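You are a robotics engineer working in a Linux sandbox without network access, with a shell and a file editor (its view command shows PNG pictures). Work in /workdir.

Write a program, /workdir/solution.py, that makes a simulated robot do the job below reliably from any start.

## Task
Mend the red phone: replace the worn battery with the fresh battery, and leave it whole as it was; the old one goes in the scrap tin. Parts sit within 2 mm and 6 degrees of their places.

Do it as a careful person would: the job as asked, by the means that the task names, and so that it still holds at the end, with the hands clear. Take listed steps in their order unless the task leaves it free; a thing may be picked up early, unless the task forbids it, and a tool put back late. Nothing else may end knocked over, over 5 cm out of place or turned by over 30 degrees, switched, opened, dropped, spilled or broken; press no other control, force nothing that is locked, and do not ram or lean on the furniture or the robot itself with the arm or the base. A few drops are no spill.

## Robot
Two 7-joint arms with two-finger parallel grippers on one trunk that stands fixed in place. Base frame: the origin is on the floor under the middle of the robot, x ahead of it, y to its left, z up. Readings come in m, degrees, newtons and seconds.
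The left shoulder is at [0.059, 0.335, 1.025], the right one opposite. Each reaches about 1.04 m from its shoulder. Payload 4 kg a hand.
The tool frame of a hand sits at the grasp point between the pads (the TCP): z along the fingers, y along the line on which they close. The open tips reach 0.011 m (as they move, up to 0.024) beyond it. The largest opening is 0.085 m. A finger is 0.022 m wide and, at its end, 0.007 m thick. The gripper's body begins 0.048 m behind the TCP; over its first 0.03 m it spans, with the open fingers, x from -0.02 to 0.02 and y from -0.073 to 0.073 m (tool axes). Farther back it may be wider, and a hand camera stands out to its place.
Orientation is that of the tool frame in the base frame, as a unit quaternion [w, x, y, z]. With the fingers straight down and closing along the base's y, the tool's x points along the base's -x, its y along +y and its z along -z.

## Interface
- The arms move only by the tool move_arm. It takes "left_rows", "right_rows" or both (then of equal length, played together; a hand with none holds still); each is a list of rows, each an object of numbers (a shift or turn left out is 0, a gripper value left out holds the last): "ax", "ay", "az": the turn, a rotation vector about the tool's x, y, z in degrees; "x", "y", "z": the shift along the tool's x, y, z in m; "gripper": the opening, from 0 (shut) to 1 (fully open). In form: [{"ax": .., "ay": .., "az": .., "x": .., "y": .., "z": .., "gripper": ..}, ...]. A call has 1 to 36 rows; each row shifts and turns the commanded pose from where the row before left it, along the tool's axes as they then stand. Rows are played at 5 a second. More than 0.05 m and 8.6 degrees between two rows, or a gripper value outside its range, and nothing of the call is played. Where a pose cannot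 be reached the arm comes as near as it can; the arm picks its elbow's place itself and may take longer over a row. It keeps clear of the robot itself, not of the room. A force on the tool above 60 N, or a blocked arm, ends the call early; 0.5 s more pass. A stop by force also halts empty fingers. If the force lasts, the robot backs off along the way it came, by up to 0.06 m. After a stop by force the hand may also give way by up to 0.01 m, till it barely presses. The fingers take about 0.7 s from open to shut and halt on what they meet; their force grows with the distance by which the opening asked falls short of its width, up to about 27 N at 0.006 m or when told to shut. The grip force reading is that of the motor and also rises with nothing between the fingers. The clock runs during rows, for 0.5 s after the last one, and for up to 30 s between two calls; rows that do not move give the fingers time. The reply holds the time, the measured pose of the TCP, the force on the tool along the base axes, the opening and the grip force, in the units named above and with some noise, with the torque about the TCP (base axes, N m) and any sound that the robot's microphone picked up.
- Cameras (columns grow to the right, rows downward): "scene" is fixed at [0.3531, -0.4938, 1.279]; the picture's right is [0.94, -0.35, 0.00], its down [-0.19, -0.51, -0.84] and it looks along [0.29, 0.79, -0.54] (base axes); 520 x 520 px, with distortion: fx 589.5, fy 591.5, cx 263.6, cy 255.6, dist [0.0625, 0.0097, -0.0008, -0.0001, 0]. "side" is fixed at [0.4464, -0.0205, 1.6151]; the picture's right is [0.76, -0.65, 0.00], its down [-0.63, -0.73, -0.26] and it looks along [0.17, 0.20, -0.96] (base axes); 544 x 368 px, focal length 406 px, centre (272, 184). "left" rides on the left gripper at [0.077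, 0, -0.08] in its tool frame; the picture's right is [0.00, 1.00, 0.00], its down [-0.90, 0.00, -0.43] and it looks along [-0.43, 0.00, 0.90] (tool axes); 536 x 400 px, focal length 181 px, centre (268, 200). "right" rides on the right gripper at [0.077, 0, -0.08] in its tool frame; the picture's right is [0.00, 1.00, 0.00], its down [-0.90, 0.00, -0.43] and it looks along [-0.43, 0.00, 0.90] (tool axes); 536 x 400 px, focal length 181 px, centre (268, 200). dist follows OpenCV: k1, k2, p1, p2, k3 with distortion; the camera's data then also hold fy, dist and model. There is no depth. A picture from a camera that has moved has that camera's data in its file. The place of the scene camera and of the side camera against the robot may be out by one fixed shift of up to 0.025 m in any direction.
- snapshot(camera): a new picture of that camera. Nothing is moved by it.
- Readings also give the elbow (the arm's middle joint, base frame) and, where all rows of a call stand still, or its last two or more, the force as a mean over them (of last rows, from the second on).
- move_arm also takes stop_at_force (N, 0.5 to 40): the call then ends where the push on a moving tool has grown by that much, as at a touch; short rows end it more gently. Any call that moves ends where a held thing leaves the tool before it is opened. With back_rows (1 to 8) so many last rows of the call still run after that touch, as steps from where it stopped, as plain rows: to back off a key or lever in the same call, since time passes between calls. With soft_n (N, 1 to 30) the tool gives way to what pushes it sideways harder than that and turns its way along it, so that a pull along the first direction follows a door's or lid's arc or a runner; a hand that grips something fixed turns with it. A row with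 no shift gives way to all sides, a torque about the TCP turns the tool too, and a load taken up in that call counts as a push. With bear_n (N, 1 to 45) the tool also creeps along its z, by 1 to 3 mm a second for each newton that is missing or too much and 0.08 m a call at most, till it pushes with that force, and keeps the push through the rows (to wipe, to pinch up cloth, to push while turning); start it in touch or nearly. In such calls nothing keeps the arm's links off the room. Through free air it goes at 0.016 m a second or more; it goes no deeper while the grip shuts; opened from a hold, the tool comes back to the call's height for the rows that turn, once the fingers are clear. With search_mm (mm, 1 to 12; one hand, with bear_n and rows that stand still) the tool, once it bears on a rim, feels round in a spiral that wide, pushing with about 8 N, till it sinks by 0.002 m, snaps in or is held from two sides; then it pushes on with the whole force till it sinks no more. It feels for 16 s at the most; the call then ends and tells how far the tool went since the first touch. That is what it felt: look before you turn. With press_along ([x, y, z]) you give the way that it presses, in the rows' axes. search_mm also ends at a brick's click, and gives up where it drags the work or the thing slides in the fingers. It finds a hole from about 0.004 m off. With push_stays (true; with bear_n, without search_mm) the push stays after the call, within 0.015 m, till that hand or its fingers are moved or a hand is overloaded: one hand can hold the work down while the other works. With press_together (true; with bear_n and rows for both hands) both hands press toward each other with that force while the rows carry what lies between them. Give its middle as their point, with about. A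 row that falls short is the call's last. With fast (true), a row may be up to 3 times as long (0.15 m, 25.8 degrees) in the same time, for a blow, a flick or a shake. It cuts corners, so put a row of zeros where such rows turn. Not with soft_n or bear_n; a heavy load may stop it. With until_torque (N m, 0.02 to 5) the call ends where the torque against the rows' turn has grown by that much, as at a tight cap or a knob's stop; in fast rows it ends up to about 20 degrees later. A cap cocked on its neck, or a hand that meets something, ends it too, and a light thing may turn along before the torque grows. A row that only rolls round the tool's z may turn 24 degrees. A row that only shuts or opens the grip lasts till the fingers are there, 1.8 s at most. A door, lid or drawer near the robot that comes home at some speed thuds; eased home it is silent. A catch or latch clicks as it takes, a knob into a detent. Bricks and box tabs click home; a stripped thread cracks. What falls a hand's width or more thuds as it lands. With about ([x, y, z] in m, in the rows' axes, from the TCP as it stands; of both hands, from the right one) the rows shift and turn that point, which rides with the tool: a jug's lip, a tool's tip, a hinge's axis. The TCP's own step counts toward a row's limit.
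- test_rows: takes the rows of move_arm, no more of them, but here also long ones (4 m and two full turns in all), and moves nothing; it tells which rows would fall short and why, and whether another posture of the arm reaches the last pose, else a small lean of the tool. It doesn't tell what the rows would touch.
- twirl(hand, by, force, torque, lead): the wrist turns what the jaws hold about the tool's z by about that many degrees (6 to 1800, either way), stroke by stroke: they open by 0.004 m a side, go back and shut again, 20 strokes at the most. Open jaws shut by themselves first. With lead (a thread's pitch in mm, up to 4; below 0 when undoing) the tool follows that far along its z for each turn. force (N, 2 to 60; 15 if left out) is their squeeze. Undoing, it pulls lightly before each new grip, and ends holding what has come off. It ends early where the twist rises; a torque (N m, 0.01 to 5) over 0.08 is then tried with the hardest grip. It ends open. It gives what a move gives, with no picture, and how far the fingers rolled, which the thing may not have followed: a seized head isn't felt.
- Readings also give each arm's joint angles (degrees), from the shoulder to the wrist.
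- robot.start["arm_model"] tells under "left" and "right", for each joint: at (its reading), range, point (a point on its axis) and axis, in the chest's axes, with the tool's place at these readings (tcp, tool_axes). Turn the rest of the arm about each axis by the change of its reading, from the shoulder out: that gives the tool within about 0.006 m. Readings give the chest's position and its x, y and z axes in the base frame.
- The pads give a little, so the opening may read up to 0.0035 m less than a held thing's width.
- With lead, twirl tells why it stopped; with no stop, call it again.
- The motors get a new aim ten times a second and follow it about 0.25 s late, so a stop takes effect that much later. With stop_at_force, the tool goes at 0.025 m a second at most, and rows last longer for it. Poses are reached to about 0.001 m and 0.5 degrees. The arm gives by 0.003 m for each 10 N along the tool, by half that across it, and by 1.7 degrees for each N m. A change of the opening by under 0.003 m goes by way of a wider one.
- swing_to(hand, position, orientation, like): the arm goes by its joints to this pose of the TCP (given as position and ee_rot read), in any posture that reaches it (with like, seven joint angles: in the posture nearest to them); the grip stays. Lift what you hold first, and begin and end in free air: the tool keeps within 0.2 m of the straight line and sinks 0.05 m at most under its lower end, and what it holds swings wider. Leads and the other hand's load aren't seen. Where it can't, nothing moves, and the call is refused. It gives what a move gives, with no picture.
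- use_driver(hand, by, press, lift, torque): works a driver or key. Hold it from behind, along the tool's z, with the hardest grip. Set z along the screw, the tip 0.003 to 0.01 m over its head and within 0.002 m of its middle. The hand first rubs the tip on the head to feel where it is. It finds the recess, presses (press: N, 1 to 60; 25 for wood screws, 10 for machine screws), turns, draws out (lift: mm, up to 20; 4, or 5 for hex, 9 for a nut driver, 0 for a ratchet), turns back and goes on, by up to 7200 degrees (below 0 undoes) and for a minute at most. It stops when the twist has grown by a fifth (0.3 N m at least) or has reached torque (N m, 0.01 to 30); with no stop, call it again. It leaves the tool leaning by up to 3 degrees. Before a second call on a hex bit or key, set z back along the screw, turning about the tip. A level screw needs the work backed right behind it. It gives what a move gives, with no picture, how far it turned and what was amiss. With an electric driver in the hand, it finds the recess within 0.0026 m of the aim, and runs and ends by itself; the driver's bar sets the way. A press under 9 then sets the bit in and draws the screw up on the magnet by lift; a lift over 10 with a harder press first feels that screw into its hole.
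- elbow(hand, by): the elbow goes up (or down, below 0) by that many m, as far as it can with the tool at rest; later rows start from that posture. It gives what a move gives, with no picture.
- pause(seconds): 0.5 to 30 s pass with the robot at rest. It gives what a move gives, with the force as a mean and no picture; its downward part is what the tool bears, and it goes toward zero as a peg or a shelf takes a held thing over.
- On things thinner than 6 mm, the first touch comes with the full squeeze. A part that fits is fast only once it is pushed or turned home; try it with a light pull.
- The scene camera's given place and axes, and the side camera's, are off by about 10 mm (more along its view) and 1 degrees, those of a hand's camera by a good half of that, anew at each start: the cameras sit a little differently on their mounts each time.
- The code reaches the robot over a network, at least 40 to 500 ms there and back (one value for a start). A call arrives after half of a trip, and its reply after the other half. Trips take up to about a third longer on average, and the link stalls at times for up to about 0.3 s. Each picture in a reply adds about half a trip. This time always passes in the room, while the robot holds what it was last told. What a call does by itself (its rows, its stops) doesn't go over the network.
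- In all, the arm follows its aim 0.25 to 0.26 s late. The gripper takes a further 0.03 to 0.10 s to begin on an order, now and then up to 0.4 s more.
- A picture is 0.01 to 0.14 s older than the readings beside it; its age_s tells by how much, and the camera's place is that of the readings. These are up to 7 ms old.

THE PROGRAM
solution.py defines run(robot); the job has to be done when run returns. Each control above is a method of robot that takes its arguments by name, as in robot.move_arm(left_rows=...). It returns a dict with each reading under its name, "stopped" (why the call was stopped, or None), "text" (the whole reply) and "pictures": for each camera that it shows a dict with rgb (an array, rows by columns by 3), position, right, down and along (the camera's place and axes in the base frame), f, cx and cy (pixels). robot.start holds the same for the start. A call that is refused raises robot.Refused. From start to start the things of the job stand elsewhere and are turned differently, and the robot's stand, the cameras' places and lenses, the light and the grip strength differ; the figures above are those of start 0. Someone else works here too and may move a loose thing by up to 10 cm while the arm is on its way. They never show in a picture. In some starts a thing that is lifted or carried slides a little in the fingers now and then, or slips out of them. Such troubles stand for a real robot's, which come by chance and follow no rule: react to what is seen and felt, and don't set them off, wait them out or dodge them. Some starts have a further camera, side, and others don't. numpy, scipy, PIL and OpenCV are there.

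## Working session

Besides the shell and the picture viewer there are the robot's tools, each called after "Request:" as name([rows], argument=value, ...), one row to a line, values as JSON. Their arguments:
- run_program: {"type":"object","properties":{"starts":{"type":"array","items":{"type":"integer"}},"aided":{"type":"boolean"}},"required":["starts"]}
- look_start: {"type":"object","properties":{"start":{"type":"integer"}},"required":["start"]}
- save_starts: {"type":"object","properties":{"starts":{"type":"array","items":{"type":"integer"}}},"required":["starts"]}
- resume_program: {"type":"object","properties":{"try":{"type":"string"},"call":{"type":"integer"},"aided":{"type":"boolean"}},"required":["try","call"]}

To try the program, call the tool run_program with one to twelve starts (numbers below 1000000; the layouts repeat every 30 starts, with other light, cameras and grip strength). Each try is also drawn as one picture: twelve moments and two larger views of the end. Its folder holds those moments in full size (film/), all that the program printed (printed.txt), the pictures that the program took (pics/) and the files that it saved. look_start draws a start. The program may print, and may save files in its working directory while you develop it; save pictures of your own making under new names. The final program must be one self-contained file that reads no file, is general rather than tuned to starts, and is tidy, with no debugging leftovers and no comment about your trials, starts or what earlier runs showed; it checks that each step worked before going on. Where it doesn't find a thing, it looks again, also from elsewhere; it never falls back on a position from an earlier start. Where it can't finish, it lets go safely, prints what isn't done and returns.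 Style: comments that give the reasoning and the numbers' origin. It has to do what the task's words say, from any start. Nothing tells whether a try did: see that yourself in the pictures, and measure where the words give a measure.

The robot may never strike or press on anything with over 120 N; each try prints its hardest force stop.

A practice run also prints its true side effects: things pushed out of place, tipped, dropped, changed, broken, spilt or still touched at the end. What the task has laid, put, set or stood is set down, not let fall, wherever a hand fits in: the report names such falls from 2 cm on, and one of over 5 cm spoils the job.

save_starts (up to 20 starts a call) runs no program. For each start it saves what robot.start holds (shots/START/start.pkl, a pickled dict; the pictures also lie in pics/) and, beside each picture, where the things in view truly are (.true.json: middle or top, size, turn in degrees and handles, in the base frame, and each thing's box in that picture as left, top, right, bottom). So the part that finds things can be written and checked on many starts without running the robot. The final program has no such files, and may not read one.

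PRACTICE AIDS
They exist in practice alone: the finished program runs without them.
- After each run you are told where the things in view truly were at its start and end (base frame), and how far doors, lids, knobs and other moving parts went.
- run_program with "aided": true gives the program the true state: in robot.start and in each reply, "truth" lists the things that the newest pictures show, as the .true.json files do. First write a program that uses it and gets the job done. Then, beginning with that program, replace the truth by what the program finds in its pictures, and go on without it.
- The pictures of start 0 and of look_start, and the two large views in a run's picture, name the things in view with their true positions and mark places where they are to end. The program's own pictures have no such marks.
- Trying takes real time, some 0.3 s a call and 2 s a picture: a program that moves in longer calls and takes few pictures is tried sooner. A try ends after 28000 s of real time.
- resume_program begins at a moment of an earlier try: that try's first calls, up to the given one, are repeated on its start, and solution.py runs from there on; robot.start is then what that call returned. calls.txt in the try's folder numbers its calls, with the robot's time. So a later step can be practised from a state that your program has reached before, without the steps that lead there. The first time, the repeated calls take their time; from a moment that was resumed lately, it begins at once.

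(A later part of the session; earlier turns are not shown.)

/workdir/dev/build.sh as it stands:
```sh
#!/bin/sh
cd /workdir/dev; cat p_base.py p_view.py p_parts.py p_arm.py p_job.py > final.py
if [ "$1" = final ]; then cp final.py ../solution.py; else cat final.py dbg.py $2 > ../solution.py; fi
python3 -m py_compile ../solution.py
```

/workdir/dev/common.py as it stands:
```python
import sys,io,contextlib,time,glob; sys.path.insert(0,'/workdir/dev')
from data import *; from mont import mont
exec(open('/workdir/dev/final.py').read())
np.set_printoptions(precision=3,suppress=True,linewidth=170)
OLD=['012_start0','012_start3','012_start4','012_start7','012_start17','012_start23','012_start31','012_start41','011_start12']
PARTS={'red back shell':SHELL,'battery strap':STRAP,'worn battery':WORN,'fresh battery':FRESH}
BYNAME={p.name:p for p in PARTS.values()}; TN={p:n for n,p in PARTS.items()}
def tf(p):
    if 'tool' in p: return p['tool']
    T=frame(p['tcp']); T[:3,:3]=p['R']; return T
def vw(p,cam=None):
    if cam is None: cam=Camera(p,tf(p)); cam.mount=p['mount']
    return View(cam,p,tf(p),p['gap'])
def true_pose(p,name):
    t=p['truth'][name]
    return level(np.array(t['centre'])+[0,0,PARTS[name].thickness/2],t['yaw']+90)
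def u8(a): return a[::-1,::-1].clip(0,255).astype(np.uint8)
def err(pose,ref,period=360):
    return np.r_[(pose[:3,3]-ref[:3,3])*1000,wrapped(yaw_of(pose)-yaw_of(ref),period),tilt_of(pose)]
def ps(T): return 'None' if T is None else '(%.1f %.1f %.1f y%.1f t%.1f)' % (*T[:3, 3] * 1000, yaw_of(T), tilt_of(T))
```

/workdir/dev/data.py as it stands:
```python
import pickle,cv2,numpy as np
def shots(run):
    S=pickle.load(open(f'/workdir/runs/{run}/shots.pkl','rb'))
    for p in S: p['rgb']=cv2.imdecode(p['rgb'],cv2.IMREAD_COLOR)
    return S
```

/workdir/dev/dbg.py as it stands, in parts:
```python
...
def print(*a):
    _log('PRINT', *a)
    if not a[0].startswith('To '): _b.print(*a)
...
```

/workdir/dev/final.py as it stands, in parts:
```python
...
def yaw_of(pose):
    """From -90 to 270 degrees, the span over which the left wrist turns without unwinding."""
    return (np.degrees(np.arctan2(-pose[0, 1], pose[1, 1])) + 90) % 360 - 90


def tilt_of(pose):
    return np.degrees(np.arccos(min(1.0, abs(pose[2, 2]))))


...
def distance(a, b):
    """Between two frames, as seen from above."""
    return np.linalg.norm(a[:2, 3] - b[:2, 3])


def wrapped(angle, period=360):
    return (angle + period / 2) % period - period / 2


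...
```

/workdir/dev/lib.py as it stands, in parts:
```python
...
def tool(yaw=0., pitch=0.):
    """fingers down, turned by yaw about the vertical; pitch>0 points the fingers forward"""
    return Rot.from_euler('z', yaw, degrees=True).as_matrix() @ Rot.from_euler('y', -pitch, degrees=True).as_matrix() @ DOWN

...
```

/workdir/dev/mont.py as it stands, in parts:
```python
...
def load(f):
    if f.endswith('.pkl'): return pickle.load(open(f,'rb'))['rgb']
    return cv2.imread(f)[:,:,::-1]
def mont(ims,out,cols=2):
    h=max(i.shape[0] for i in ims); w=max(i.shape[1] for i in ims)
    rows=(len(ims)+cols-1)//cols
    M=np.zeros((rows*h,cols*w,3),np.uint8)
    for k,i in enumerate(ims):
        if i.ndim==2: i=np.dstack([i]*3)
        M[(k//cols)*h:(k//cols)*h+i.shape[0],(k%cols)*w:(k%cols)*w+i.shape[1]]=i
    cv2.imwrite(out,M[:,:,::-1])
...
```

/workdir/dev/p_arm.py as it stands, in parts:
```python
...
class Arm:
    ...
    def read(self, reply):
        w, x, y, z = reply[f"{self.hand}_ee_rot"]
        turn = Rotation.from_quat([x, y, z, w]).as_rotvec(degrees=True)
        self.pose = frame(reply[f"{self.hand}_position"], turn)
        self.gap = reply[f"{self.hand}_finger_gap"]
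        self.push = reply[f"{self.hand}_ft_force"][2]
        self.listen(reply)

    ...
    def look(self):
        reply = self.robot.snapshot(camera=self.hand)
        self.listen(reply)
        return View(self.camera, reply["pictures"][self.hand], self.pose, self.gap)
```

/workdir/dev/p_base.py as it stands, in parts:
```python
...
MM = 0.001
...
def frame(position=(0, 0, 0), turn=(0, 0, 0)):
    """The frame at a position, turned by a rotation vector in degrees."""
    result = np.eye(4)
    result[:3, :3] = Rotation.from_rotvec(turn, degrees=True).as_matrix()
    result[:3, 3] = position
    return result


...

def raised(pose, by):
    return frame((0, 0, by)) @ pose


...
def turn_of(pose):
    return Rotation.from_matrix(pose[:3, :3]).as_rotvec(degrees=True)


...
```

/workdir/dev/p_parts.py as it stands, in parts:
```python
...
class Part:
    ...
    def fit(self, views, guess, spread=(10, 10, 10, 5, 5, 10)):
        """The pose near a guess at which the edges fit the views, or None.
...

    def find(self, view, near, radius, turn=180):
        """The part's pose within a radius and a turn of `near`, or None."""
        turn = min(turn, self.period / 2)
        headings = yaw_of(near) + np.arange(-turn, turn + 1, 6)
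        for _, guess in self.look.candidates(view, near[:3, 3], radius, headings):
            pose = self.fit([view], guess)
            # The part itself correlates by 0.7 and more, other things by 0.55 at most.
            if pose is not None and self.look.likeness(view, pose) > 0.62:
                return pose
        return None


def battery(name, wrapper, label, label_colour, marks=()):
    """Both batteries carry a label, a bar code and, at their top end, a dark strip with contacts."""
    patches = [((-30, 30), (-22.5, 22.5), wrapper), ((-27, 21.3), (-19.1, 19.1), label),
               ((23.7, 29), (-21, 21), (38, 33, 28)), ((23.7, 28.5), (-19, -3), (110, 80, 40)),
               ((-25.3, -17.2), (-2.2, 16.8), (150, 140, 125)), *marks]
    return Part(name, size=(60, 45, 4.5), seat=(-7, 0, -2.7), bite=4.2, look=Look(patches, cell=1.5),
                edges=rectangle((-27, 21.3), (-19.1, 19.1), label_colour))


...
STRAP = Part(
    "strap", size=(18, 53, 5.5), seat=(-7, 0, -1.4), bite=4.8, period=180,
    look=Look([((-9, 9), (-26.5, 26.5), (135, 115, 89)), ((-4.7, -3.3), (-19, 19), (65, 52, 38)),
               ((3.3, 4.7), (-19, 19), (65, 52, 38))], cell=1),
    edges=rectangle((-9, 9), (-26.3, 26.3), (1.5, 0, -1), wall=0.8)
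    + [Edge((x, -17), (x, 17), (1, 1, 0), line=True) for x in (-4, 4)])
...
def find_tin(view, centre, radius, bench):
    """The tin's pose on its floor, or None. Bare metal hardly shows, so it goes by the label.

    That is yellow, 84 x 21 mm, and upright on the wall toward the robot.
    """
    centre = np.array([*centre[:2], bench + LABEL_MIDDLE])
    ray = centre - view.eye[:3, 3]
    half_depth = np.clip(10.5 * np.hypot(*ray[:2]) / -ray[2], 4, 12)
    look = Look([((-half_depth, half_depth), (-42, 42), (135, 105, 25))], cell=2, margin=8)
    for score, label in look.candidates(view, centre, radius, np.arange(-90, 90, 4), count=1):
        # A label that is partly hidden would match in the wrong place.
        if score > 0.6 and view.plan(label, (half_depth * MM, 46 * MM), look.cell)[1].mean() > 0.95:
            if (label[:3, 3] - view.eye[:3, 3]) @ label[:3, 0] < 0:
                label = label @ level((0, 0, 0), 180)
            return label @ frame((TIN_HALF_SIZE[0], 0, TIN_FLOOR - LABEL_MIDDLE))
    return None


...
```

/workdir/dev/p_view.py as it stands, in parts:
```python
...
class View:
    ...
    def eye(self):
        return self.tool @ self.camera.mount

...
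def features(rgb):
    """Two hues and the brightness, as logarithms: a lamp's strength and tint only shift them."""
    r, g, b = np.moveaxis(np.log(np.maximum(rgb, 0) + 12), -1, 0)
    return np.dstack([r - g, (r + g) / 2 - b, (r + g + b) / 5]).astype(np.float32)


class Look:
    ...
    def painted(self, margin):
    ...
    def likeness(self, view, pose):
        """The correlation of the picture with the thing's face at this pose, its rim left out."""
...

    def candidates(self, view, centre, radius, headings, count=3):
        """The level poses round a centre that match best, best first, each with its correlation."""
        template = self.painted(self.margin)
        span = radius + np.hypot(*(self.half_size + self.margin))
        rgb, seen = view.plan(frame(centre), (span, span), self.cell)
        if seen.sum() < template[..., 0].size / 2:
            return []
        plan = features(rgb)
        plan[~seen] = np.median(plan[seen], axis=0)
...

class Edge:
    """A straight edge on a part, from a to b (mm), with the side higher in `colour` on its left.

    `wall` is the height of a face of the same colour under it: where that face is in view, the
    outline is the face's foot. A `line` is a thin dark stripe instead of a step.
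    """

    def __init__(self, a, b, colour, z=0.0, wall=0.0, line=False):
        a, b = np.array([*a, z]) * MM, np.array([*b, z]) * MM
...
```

View /tmp/a.png

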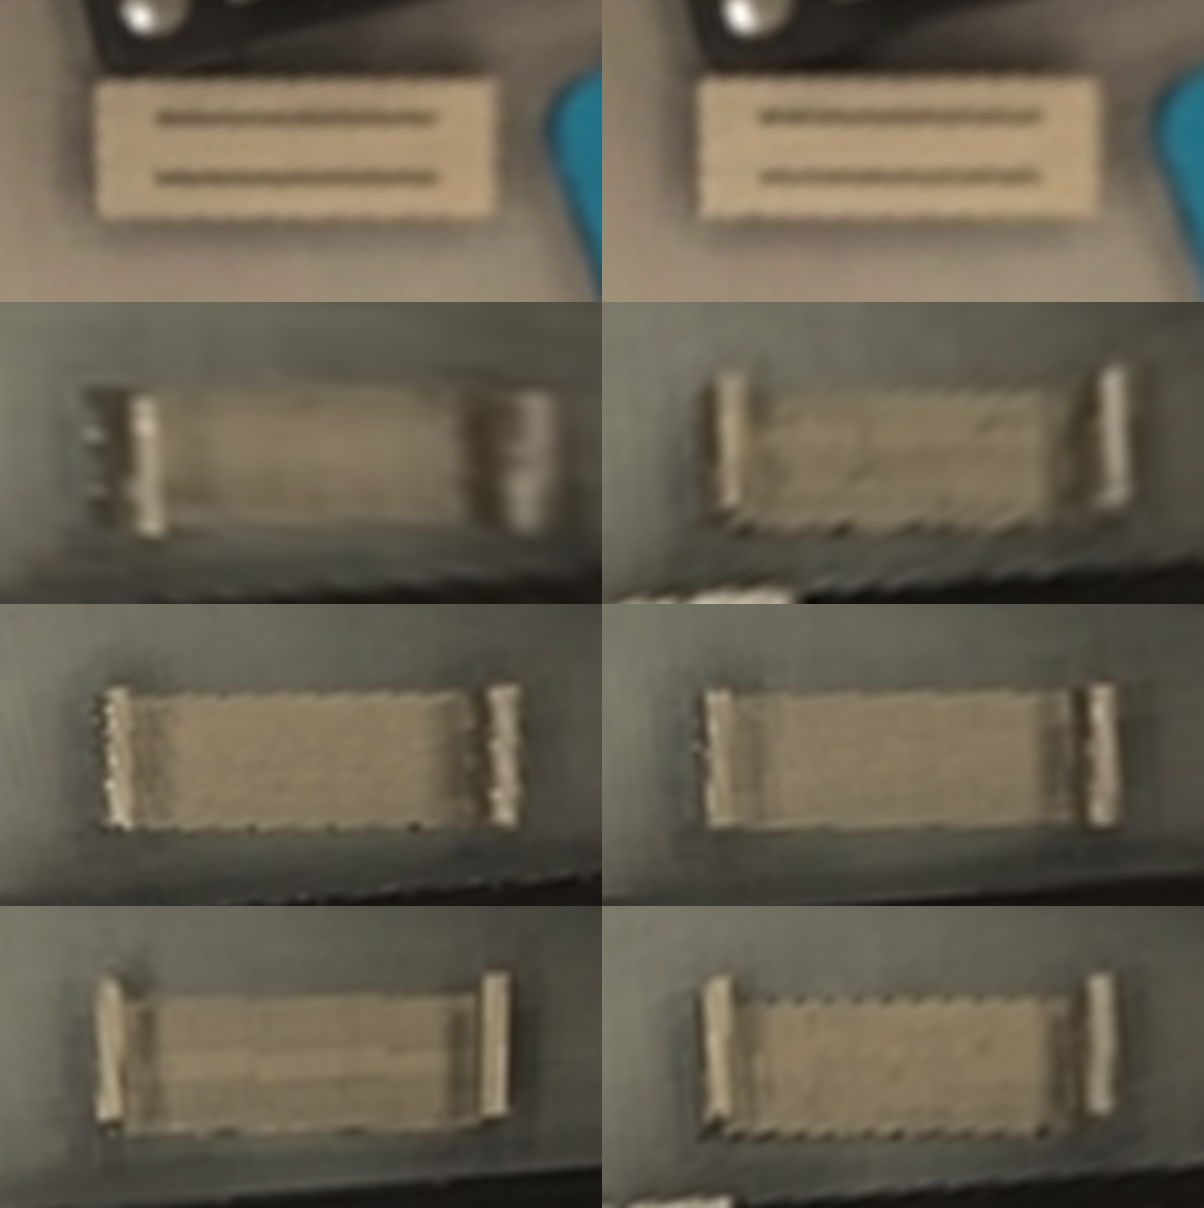

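```bash
cd /workdir/dev; python3 - <<'E'
def sub(f,a,b,n=1):
    s=open(f).read(); assert s.count(a)>=1,(f,a); open(f,'w').write(s.replace(a,b) if n==0 else s.replace(a,b,n))
s=open('p_view.py').read()
a=s.index('    def candidates(self'); b=s.index('class Edge:')
s=s[:a]+'''    def candidates(self, view, centre, radius, attitudes, count=3):
        """The poses level with a centre and round it that match best, each with its correlation."""
        template = self.painted(self.margin)
        span = radius + np.hypot(*(self.half_size + self.margin))
        rgb, seen = view.plan(frame(centre), (span, span), self.cell)
        if seen.sum() < template[..., 0].size / 2:
            return []
        plan = features(rgb)
        plan[~seen] = np.median(plan[seen], axis=0)
        # Faint grain keeps the correlation from rising on a blank surface.
        plan += np.random.default_rng(0).normal(0, 0.02, plan.shape).astype(np.float32)
        middle, steps, ray = (len(plan) - 1) / 2, int(radius / self.cell), centre - view.eye[:3, 3]
        size = np.array(template.shape[1::-1]) + 2 * steps
        best, which = np.full((2, 2 * steps + 1, 2 * steps + 1), -1.0)
        for index, attitude in enumerate(attitudes):
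            # The thing's face, cast along the line of sight onto the plan, in (column, row) order.
            cast = (attitude[:2, :2] - np.outer(ray[:2] / ray[2], attitude[2, :2]))[::-1, ::-1]
            if np.linalg.det(cast) < 0.4:
                continue
            warp = np.c_[cast, middle - cast @ (size - 1) / 2]
            upright = cv2.warpAffine(plan, warp, size.tolist(), flags=cv2.INTER_LINEAR | cv2.WARP_INVERSE_MAP)
            score = cv2.matchTemplate(upright, template, cv2.TM_CCOEFF_NORMED)
            score = cv2.warpAffine(score, np.c_[cast, steps - cast @ (steps, steps)], score.shape)
            which[score > best] = index
            best = np.maximum(best, score)
        found = []
        for _ in range(count):
            row, column = np.unravel_index(np.argmax(best), best.shape)
            offset = np.array([row - steps, column - steps, 0]) * self.cell
            found.append((best[row, column], frame(centre + offset) @ attitudes[int(which[row, column])]))
            cv2.circle(best, (int(column), int(row)), int(12 * MM / self.cell), -1, -1)
        return found


'''+s[b:]
open('p_view.py','w').write(s)
sub('p_base.py','''def raised(''','''def spin(angle):
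    return frame(turn=(0, 0, angle))


def raised(''')
s=open('p_parts.py').read()
a=s.index('    def find(self'); b=s.index('def battery(')
s=s[:a]+'''    def confirm(self, view, candidates):
        """The pose of the best candidate that bears a closer look, or None."""
        for _, guess in sorted(candidates, key=lambda candidate: -candidate[0]):
            pose = self.fit([view], guess)
            # The part itself correlates by 0.7 and more, other things by 0.55 at most.
            if pose is not None and self.look.likeness(view, pose) > 0.62:
                return pose
        return None

    def find(self, view, near, radius, turn):
        """The part's pose within a radius and a turn of `near`, or None."""
        attitudes = [frame(turn=turn_of(near)) @ spin(angle) for angle in range(-turn, turn + 1, 6)]
        return self.confirm(view, self.look.candidates(view, near[:3, 3], radius, attitudes))

    def find_anyhow(self, view, centre, radius, bench):
        """The pose of a part that may lie on the bench, lie on other things or lean on them."""
        flat = [spin(angle) for angle in range(0, self.period, 6)]
        leaning = [spin(way) @ frame(turn=(tilt, 0, 0)) @ spin(angle)
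                   for tilt in (22, 42) for way in range(0, 360, 45) for angle in range(0, self.period, 10)]
        for attitudes, heights in ((flat, (0, 13, 27)), (leaning, (13,))):
            centres = [np.array([*centre[:2], bench + self.thickness + height * MM]) for height in heights]
            pose = self.confirm(view, chain(*(self.look.candidates(view, at, radius, attitudes) for at in centres)))
            if pose is not None and -3 * MM < pose[2, 3] - bench < 50 * MM:
                return pose
        return None


'''+s[b:]
open('p_parts.py','w').write(s)
sub('p_parts.py','np.arange(-90, 90, 4), count=1)','[spin(angle) for angle in range(-90, 90, 4)], count=1)')
sub('p_parts.py','''(65, 52, 38))], cell=1),''','''(65, 52, 38))], cell=1, margin=3),''')
E
./build.sh dev drop.py; nproc; cat > t_any.py <<'E'
from common import *
from multiprocessing import Pool
cv2.setNumThreads(1)
runs=sys.argv[2:]; name=sys.argv[1]
jobs=[]
for r in sorted(sum([glob.glob('/workdir/runs/'+x) for x in runs],[])):
    r=r.split('/')[-1]
    for p in shots(r):
        if p['held'] or p['phone'] is None or 'measure_camera' in p['tag'] or name not in p['truth'] or 'survey' in p['tag'] or 'pick' in p['tag']: continue
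        t=p['truth'][name]
        if np.hypot(*(np.array(t['centre'][:2])-p['tool'][:2,3]))<0.07 and t['tilt']<80: jobs.append((r,p))
def f(j):
    r,p=j; part=PARTS[name]; v=vw(p); t0=time.process_time()
    q=part.find_anyhow(v,v.tool[:3,3],0.09,p['bench']); t=p['truth'][name]
    e=None if q is None else np.linalg.norm((q@frame((0,0,-part.thickness/2)))[:3,3]-t['centre'])*1000
    return r,p['n'],t['tilt'],t['centre'][2],e,ps(q),time.process_time()-t0
jobs=[j for k,j in enumerate(jobs) if j[1]['truth'][name]['tilt']>4 or k%3==0]
with Pool() as P: R=P.map(f,jobs)
print(len(R),'ok',sum(x[4] is not None and x[4]<7 for x in R),'tilted',sum(x[2]>4 for x in R),'cpu',np.mean([x[6] for x in R]),max(x[6] for x in R))
for x in R:
    if x[4] is None or x[4]>7: print(x)
E
for n in 'battery strap' 'red back shell'; do time python3 t_any.py "$n" '017_*' '018_*' | cut -c1-150 | head -30; done
```

```text
2
34 ok 19 tilted 7 cpu 5.550548505647059 10.929049271
('018_start14', 95, 0, 0.767, None, 'None', 10.338121443999999)
('018_start14', 186, 27, 0.77, np.float64(33.05724703569792), '(606.9 155.8 740.9 y175.9 t2.9)', 2.5283551819999985)
('018_start14', 188, 27, 0.77, None, 'None', 10.929049271)
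('018_start14', 192, 27, 0.77, None, 'None', 10.624766690999998)
('018_start14', 194, 27, 0.77, np.float64(11.109797176323411), '(612.7 147.0 761.8 y175.3 t1.8)', 2.5375015700000034)
('018_start14', 198, 27, 0.77, None, 'None', 10.780899261000002)
('018_start15', 53, 0, 0.767, None, 'None', 9.430090056000004)
('018_start15', 191, 0, 0.767, None, 'None', 10.701283554)
('018_start16', 95, 0, 0.767, None, 'None', 10.252984388999998)
('018_start16', 117, 0, 0.768, None, 'None', 10.638431316999998)
('018_start18', 55, 0, 0.767, None, 'None', 10.339651516000004)
('018_start19', 55, 0, 0.767, None, 'None', 10.468922658000004)
('018_start19', 77, 0, 0.743, np.float64(7.5399427966790995), '(672.5 166.6 746.2 y100.2 t22.3)', 10.248446021999996)
('018_start19', 246, 0, 0.767, None, 'None', 10.692252384)
('018_start20', 53, 0, 0.767, None, 'None', 10.069458893000004)
65 ok 60 tilted 37 cpu 2.723605317876923 10.260676501
('017_start13', 137, 0, 0.744, None, 'None', 9.040865461)
('017_start13', 143, 0, 0.744, None, 'None', 9.670461371)
('017_start13', 180, 0, 0.744, None, 'None', 9.580346082000002)
('018_start14', 49, 17, 0.764, None, 'None', 10.160094186)
('018_start14', 51, 17, 0.764, None, 'None', 10.260676501)
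real	1m53.177s
user	3m15.932s
sys	0m6.768s

real	1m46.511s
user	3m4.179s
sys	0m5.870s
```

```bash
cd /workdir; cat > dev/s2.py <<'E'
from common import *
ims=[]
for run,n,name in (('018_start14',95,'battery strap'),('018_start14',186,'battery strap'),('018_start14',188,'battery strap'),('018_start14',192,'battery strap'),('018_start14',194,'battery strap'),('018_start15',191,'battery strap'),('018_start14',49,'red back shell'),('018_start14',51,'red back shell'),('017_start13',143,'red back shell')):
    p=[p for p in shots(run) if p['n']==n][0]; v=vw(p); T=true_pose(p,name); part=PARTS[name]
    ims.append(cv2.resize(u8(v.plan(frame(T[:3,3]),(.07,.07),.0003)[0]),None,fx=1,fy=1))
    for margin in (0,3):
        part.look.margin=margin*MM
        c=part.look.candidates(v,T[:3,3],.08,[spin(a) for a in range(0,part.period,6)],6)
        print(run,n,margin,[('%.2f'%s,int(distance(q,T)*1000)) for s,q in c])
mont(ims,'/tmp/a.png',3)
E
python3 dev/s2.py
```

```text
018_start14 95 0 [('0.58', 0), ('0.35', 72), ('0.30', 76), ('0.29', 13), ('0.29', 76), ('0.28', 66)]
018_start14 95 3 [('0.42', 57), ('0.41', 60), ('0.39', 57), ('0.37', 65), ('0.35', 58), ('0.33', 72)]
018_start14 186 0 [('0.34', 15), ('0.30', 97), ('0.28', 30), ('0.26', 41), ('0.26', 67), ('0.25', 52)]
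018_start14 186 3 [('0.42', 73), ('0.40', 65), ('0.40', 82), ('0.36', 90), ('0.36', 59), ('0.32', 1)]
018_start14 188 0 [('0.35', 85), ('0.34', 35), ('0.32', 70), ('0.29', 38), ('0.29', 37), ('0.28', 31)]
018_start14 188 3 [('0.43', 64), ('0.43', 54), ('0.40', 74), ('0.40', 1), ('0.38', 48), ('0.36', 85)]
018_start14 192 0 [('0.47', 2), ('0.41', 33), ('0.33', 32), ('0.32', 36), ('0.31', 49), ('0.31', 40)]
018_start14 192 3 [('0.43', 54), ('0.42', 48), ('0.39', 63), ('0.38', 43), ('0.35', 85), ('0.35', 43)]
018_start14 194 0 [('0.36', 35), ('0.34', 84), ('0.30', 73), ('0.29', 38), ('0.29', 37), ('0.28', 43)]
018_start14 194 3 [('0.43', 63), ('0.42', 55), ('0.41', 2), ('0.40', 73), ('0.38', 48), ('0.36', 84)]
018_start15 191 0 [('0.36', 84), ('0.33', 90), ('0.29', 72), ('0.25', 73), ('0.25', 86), ('0.25', 56)]
018_start15 191 3 [('0.42', 22), ('0.39', 20), ('0.39', 26), ('0.39', 36), ('0.37', 23), ('0.36', 36)]
018_start14 49 0 [('0.59', 35), ('0.58', 25), ('0.55', 15), ('0.54', 45), ('0.53', 7), ('0.52', 32)]
018_start14 49 3 [('0.55', 15), ('0.55', 0), ('0.51', 26), ('0.50', 35), ('0.48', 11), ('0.48', 23)]
018_start14 51 0 [('0.58', 30), ('0.56', 20), ('0.55', 39), ('0.55', 40), ('0.55', 10), ('0.55', 10)]
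018_start14 51 3 [('0.57', 11), ('0.57', 0), ('0.51', 22), ('0.48', 11), ('0.48', 27), ('0.47', 39)]
017_start13 143 0 [('0.44', 0), ('0.37', 37), ('0.36', 10), ('0.36', 47), ('0.36', 12), ('0.35', 41)]
017_start13 143 3 [('0.57', 0), ('0.43', 12), ('0.41', 47), ('0.41', 10), ('0.40', 47), ('0.38', 57)]
```

View /tmp/a.png

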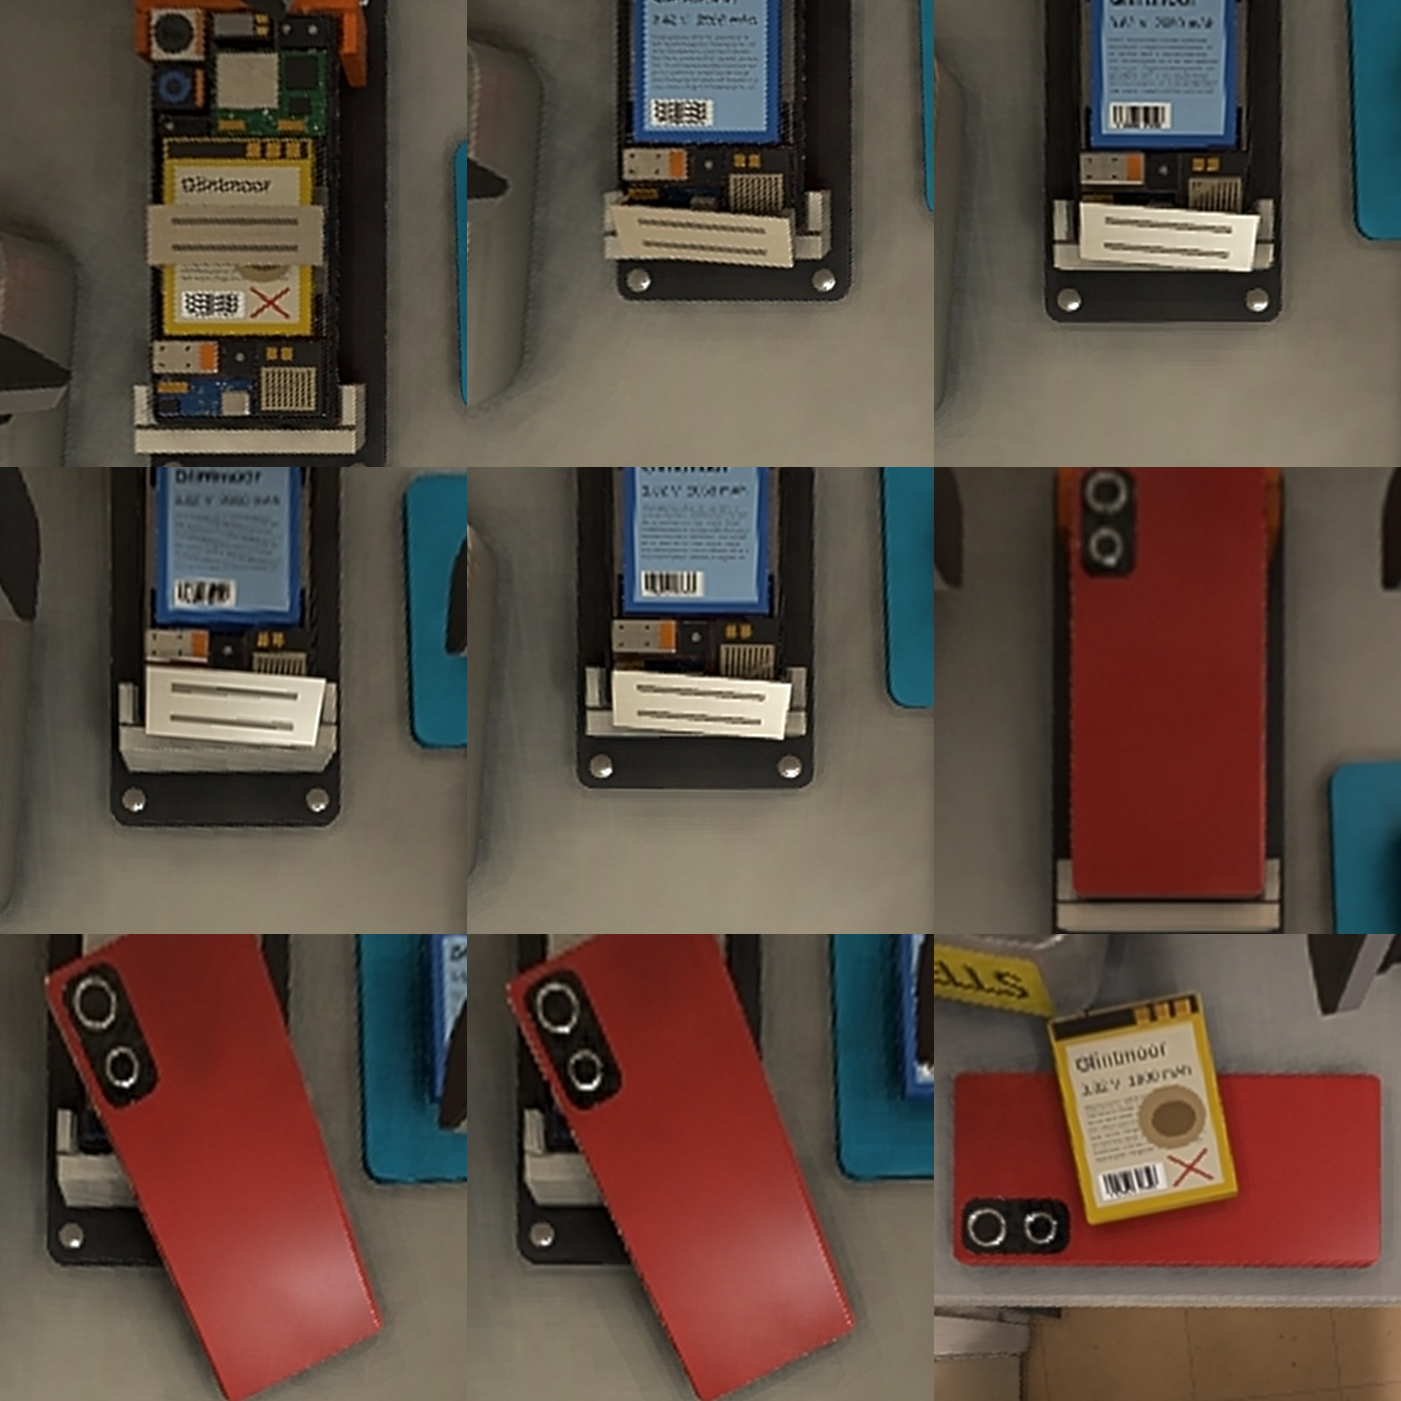

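```bash
cd /workdir; cat > dev/s2.py <<'E'
from common import *
for run,n,name in (('018_start14',95,'battery strap'),('018_start14',186,'battery strap'),('018_start14',188,'battery strap'),('018_start14',192,'battery strap'),('018_start14',194,'battery strap'),('018_start20',148,'battery strap'),('018_start14',49,'red back shell'),('018_start14',51,'red back shell')):
    p=[p for p in shots(run) if p['n']==n][0]; v=vw(p); T=true_pose(p,name); part=PARTS[name]
    STRAP.look.margin=-2*MM
    lean=[spin(way) @ frame(turn=(tilt, 0, 0)) @ spin(angle) for tilt in (22, 42) for way in range(0, 360, 45) for angle in range(0, part.period, 10)]
    for att,h in (([spin(a) for a in range(0,part.period,6)],.013),([spin(a) for a in range(0,part.period,6)],.027),(lean,.013)):
        c=part.look.candidates(v,np.r_[T[:2,3],p['bench']+part.thickness+h],.06,att,3)
        out=[]
        for s,q in c:
            f=part.fit([v],q)
            out.append('%.2f d%d '%(s,distance(q,T)*1000)+('-' if f is None else 'fit d%d z%d t%d L%.2f'%(distance(f,T)*1000,(f[2,3]-T[2,3])*1000,tilt_of(f),part.look.likeness(v,f))))
        print(run,n,len(att),out)
E
python3 dev/s2.py
```

```text
018_start14 95 30 ['0.76 d6 fit d0 z-2 t1 L0.90', '0.38 d19 -', '0.37 d47 -']
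018_start14 95 30 ['0.86 d1 fit d0 z-1 t0 L0.91', '0.39 d12 -', '0.31 d34 -']
018_start14 95 288 ['0.79 d5 -', '0.68 d8 fit d8 z-4 t37 L0.63', '0.67 d18 fit d19 z-12 t39 L0.75']
018_start14 186 30 ['0.63 d9 fit d19 z-26 t5 L0.68', '0.31 d22 -', '0.30 d17 -']
018_start14 186 30 ['0.37 d15 -', '0.33 d30 -', '0.31 d1 fit d7 z-25 t8 L0.77']
018_start14 186 288 ['0.63 d11 fit d20 z-25 t17 L0.64', '0.62 d4 fit d6 z-28 t22 L0.75', '0.38 d23 fit d28 z-20 t32 L0.17']
018_start14 188 30 ['0.75 d0 fit d1 z-9 t1 L0.78', '0.40 d38 -', '0.34 d40 -']
018_start14 188 30 ['0.78 d1 fit d0 z-3 t3 L0.81', '0.40 d35 -', '0.34 d37 -']
018_start14 188 288 ['0.78 d0 fit d2 z-8 t18 L0.79', '0.49 d12 fit d13 z-9 t46 L0.58', '0.42 d34 -']
018_start14 192 30 ['0.50 d4 -', '0.47 d38 -', '0.38 d16 -']
018_start14 192 30 ['0.54 d2 fit d5 z5 t8 L0.68', '0.47 d33 -', '0.37 d32 -']
018_start14 192 288 ['0.57 d8 fit d2 z0 t38 L0.78', '0.50 d5 -', '0.43 d36 -']
018_start14 194 30 ['0.78 d0 fit d1 z-10 t1 L0.77', '0.38 d38 -', '0.35 d40 -']
018_start14 194 30 ['0.66 d1 fit d1 z-10 t1 L0.77', '0.41 d35 -', '0.35 d37 -']
018_start14 194 288 ['0.81 d0 fit d2 z-9 t19 L0.79', '0.52 d12 fit d11 z-10 t40 L0.58', '0.39 d35 -']
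018_start20 148 30 ['0.60 d5 fit d1 z4 t1 L0.86', '0.34 d15 -', '0.30 d17 -']
018_start20 148 30 ['0.31 d14 -', '0.30 d58 -', '0.29 d18 -']
018_start20 148 288 ['0.75 d4 fit d2 z7 t14 L0.86', '0.54 d16 fit d10 z6 t36 L0.69', '0.41 d8 fit d8 z5 t33 L0.63']
018_start14 49 60 ['0.62 d23 fit d1 z-1 t16 L0.49', '0.57 d33 fit d1 z-1 t16 L0.49', '0.57 d2 fit d1 z0 t16 L0.30']
018_start14 49 60 ['0.66 d7 fit d1 z-1 t16 L0.49', '0.62 d16 fit d1 z-1 t16 L0.49', '0.61 d5 fit d1 z-1 t16 L0.49']
018_start14 49 576 ['0.70 d26 fit d1 z-1 t16 L0.48', '0.67 d15 -', '0.67 d5 -']
018_start14 51 60 ['0.62 d19 fit d1 z-1 t16 L0.48', '0.58 d0 fit d1 z-1 t16 L0.48', '0.56 d29 fit d1 z-1 t16 L0.48']
018_start14 51 60 ['0.68 d2 fit d1 z-1 t16 L0.48', '0.63 d12 fit d1 z-1 t16 L0.48', '0.59 d25 fit d18 z3 t15 L0.36']
018_start14 51 576 ['0.66 d23 fit d1 z-1 t16 L0.47', '0.65 d34 fit d1 z-1 t16 L0.48', '0.65 d10 fit d1 z-1 t17 L0.47']
```

```bash
cd /workdir/dev; sed -i 's/cell=1, margin=3),/cell=1, margin=-2),/' p_parts.py; ./build.sh dev drop.py; cat > t_lik.py <<'E'
from common import *
from multiprocessing import Pool
cv2.setNumThreads(1)
def lik(look,view,pose,sig):
    rgb,seen=view.plan(pose,look.half_size-look.cell,look.cell)
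    if seen.mean()<.6: return 0
    a,b=features(rgb),look.painted(-look.cell)
    if sig:
        w=seen[...,None]*np.ones(3,np.float32)
        bl=lambda x: cv2.GaussianBlur(x*w,(0,0),sig*MM/look.cell)/(cv2.GaussianBlur(w,(0,0),sig*MM/look.cell)+1e-6)
        a,b=a-bl(a),b-bl(b)
    a,b=a[seen],b[seen]; a,b=a-a.mean(0),b-b.mean(0)
    return np.sum(a*b)/np.sqrt(np.sum(a*a)*np.sum(b*b)+1e-9)
jobs=[]
for r in sorted(glob.glob('/workdir/runs/01[78]_*')):
    r=r.split('/')[-1]
    for p in shots(r):
        if p['held'] or p['phone'] is None or 'measure_camera' in p['tag'] or 'survey' in p['tag'] or 'pick' in p['tag']: continue
        jobs.append((r,p))
jobs=jobs[::4]
def f(j):
    r,p=j; v=vw(p); out=[]
    for name,part in PARTS.items():
        t=p['truth'].get(name)
        for h in (0.003,0.024):
            for s,q in part.look.candidates(v,np.r_[v.tool[:2,3],p['bench']+part.thickness+h],.09,[spin(a) for a in range(0,part.period,6)],3):
                q=part.fit([v],q)
                if q is None: continue
                good=t is not None and np.hypot(*(q[:2,3]-t['centre'][:2]))<.008 and abs(wrapped(yaw_of(q)-t['yaw']-90,part.period))<10
                near=t is not None and np.hypot(*(q[:2,3]-t['centre'][:2]))<.025
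                out.append((name,good,near,r,p['n'],[lik(part.look,v,q,s) for s in (0,8,15)]))
    return out
with Pool() as P: R=sum(P.map(f,jobs),[])
pickle.dump(R,open('/tmp/lik.pkl','wb'))
for name in PARTS:
    for lab,sel in (('good',lambda x:x[1]),('near',lambda x:x[2] and not x[1]),('far',lambda x:not x[2])):
        L=np.array([x[5] for x in R if x[0]==name and sel(x)])
        if len(L): print(name,lab,len(L),np.percentile(L,[0,5,20,50] if lab=='good' else [50,90,98,100],axis=0).T.round(2).tolist())
E
time python3 t_lik.py
```

```text
red back shell good 109 [[0.22, 0.34, 0.72, 0.82], [-0.01, 0.35, 0.58, 0.7], [0.06, 0.4, 0.69, 0.77]]
red back shell near 66 [[0.44, 0.6, 0.63, 0.63], [0.19, 0.29, 0.35, 0.36], [0.23, 0.34, 0.38, 0.4]]
red back shell far 44 [[0.4, 0.45, 0.46, 0.47], [0.03, 0.1, 0.16, 0.17], [0.08, 0.14, 0.22, 0.24]]
battery strap good 43 [[0.0, 0.0, 0.63, 0.82], [0.0, 0.0, 0.66, 0.87], [0.0, 0.0, 0.64, 0.87]]
battery strap near 11 [[0.4, 0.76, 0.82, 0.84], [0.54, 0.79, 0.84, 0.85], [0.47, 0.78, 0.83, 0.85]]
battery strap far 19 [[0.13, 0.38, 0.41, 0.42], [0.16, 0.37, 0.4, 0.41], [0.13, 0.38, 0.4, 0.42]]
worn battery good 29 [[0.65, 0.72, 0.76, 0.87], [0.59, 0.71, 0.73, 0.84], [0.63, 0.72, 0.75, 0.86]]
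worn battery near 41 [[0.49, 0.65, 0.7, 0.74], [0.55, 0.66, 0.71, 0.75], [0.52, 0.66, 0.7, 0.75]]
worn battery far 158 [[0.3, 0.39, 0.49, 0.52], [0.3, 0.42, 0.49, 0.56], [0.31, 0.41, 0.5, 0.56]]
fresh battery good 36 [[0.0, 0.64, 0.8, 0.91], [0.0, 0.73, 0.78, 0.88], [0.0, 0.68, 0.8, 0.9]]
fresh battery near 14 [[0.6, 0.65, 0.68, 0.69], [0.62, 0.68, 0.68, 0.68], [0.6, 0.66, 0.66, 0.67]]
fresh battery far 48 [[0.52, 0.66, 0.7, 0.7], [0.42, 0.52, 0.55, 0.57], [0.5, 0.6, 0.63, 0.65]]
real	6m1.899s
user	10m34.639s
sys	0m27.908s
```

```bash
cd /workdir/dev; cat > s3.py <<'E'
from common import *
R=pickle.load(open('/tmp/lik.pkl','rb'))
ims=[]
def show(x):
    name,good,near,r,n,L=x; p=[p for p in shots(r) if p['n']==n][0]; v=vw(p); part=PARTS[name]; t=p['truth'].get(name)
    for h in (0.003,0.024):
        for s,q in part.look.candidates(v,np.r_[v.tool[:2,3],p['bench']+part.thickness+h],.09,[spin(a) for a in range(0,part.period,6)],3):
            q=part.fit([v],q)
            if q is not None and abs(part.look.likeness(v,q)-L[0])<1e-4:
                print(name,good,r,n,np.round(L,2),'%.2f'%s,ps(q),t and (t['centre'],t['yaw']+90,t['tilt']))
                ims.append(cv2.resize(u8(v.plan(q,part.look.half_size+.008,.0004)[0]),None,fx=1,fy=1)); return
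for name in ('worn battery','fresh battery'):
    seen=set()
    for x in sorted([x for x in R if x[0]==name and not x[1]],key=lambda x:-x[5][2]):
        if (x[3],x[4]) in seen: continue
        seen.add((x[3],x[4])); show(x)
        if len(seen)>=6: break
seen=set()
for x in sorted([x for x in R if x[0]=='red back shell' and x[1]],key=lambda x:x[5][2]):
    if (x[3],x[4]) in seen: continue
    seen.add((x[3],x[4])); show(x)
    if len(seen)>=6: break
mont(ims,'/tmp/a.png',6)
E
python3 s3.py
```

```text
worn battery False 018_start20 79 [0.74 0.75 0.75] 0.38 (665.4 49.8 767.9 y179.9 t0.8) ([0.671, 0.05, 0.766], 0.0, 0)
worn battery False 018_start19 77 [0.69 0.65 0.68] 0.55 (679.0 99.9 763.8 y-1.0 t11.5) ([0.671, 0.1, 0.766], 0.0, 0)
worn battery False 018_start15 81 [0.64 0.67 0.66] 0.61 (666.7 115.4 745.9 y89.0 t6.7) ([0.671, 0.1, 0.766], 0.0, 0)
worn battery False 018_start15 71 [0.65 0.67 0.66] 0.53 (681.1 95.5 734.9 y91.2 t7.5) ([0.671, 0.1, 0.766], 0.0, 0)
worn battery False 018_start18 81 [0.65 0.65 0.66] 0.36 (666.4 100.3 765.3 y180.3 t1.5) ([0.671, 0.1, 0.766], 0.0, 0)
worn battery False 017_start8 185 [0.61 0.63 0.63] 0.42 (626.4 214.6 746.8 y179.7 t3.1) ([0.631, 0.215, 0.746], 0.0, 0)
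fresh battery False 018_start14 194 [0.69 0.65 0.67] 0.61 (665.8 150.2 765.9 y179.8 t0.8) ([0.671, 0.15, 0.766], 0.0, 0)
fresh battery False 018_start20 128 [0.65 0.68 0.66] 0.68 (676.5 52.7 738.0 y89.5 t10.2) ([0.671, 0.05, 0.766], 0.0, 0)
fresh battery False 017_start9 128 [0.65 0.68 0.66] 0.68 (726.5 151.4 736.0 y90.4 t10.0) ([0.721, 0.15, 0.766], 0.0, 0)
fresh battery False 017_start7 157 [0.64 0.68 0.65] 0.67 (678.2 202.4 732.6 y90.8 t9.4) ([0.671, 0.2, 0.766], 0.0, 0)
fresh battery False 017_start5 157 [0.7  0.55 0.65] 0.57 (709.7 94.8 772.7 y89.9 t2.6) ([0.671, 0.15, 0.766], 0.0, 0)
fresh battery False 018_start20 148 [0.63 0.67 0.64] 0.69 (680.2 59.4 747.6 y84.4 t19.2) ([0.671, 0.05, 0.766], 0.0, 0)
red back shell True 017_start6 49 [ 0.42 -0.01  0.06] 0.65 (577.0 5.5 760.5 y-0.5 t1.8) ([0.579, 0.002, 0.744], 0.0, 0)
red back shell True 017_start13 178 [0.22 0.21 0.18] 0.60 (517.3 207.7 746.8 y90.1 t1.7) ([0.517, 0.208, 0.744], 90.0, 0)
red back shell True 018_start14 29 [0.55 0.27 0.34] 0.66 (670.4 151.1 768.2 y-0.3 t0.9) ([0.678, 0.15, 0.768], 0.0, 0)
red back shell True 017_start13 139 [0.29 0.4  0.39] 0.53 (517.6 207.0 746.8 y89.8 t1.2) ([0.517, 0.207, 0.744], 90.0, 0)
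red back shell True 018_start19 165 [0.66 0.35 0.43] 0.78 (547.5 142.8 746.6 y90.1 t0.5) ([0.548, 0.137, 0.744], 90.0, 0)
red back shell True 018_start18 81 [0.55 0.39 0.43] 0.68 (539.3 121.3 757.7 y84.3 t6.5) ([0.538, 0.122, 0.744], 85.0, 0)
```

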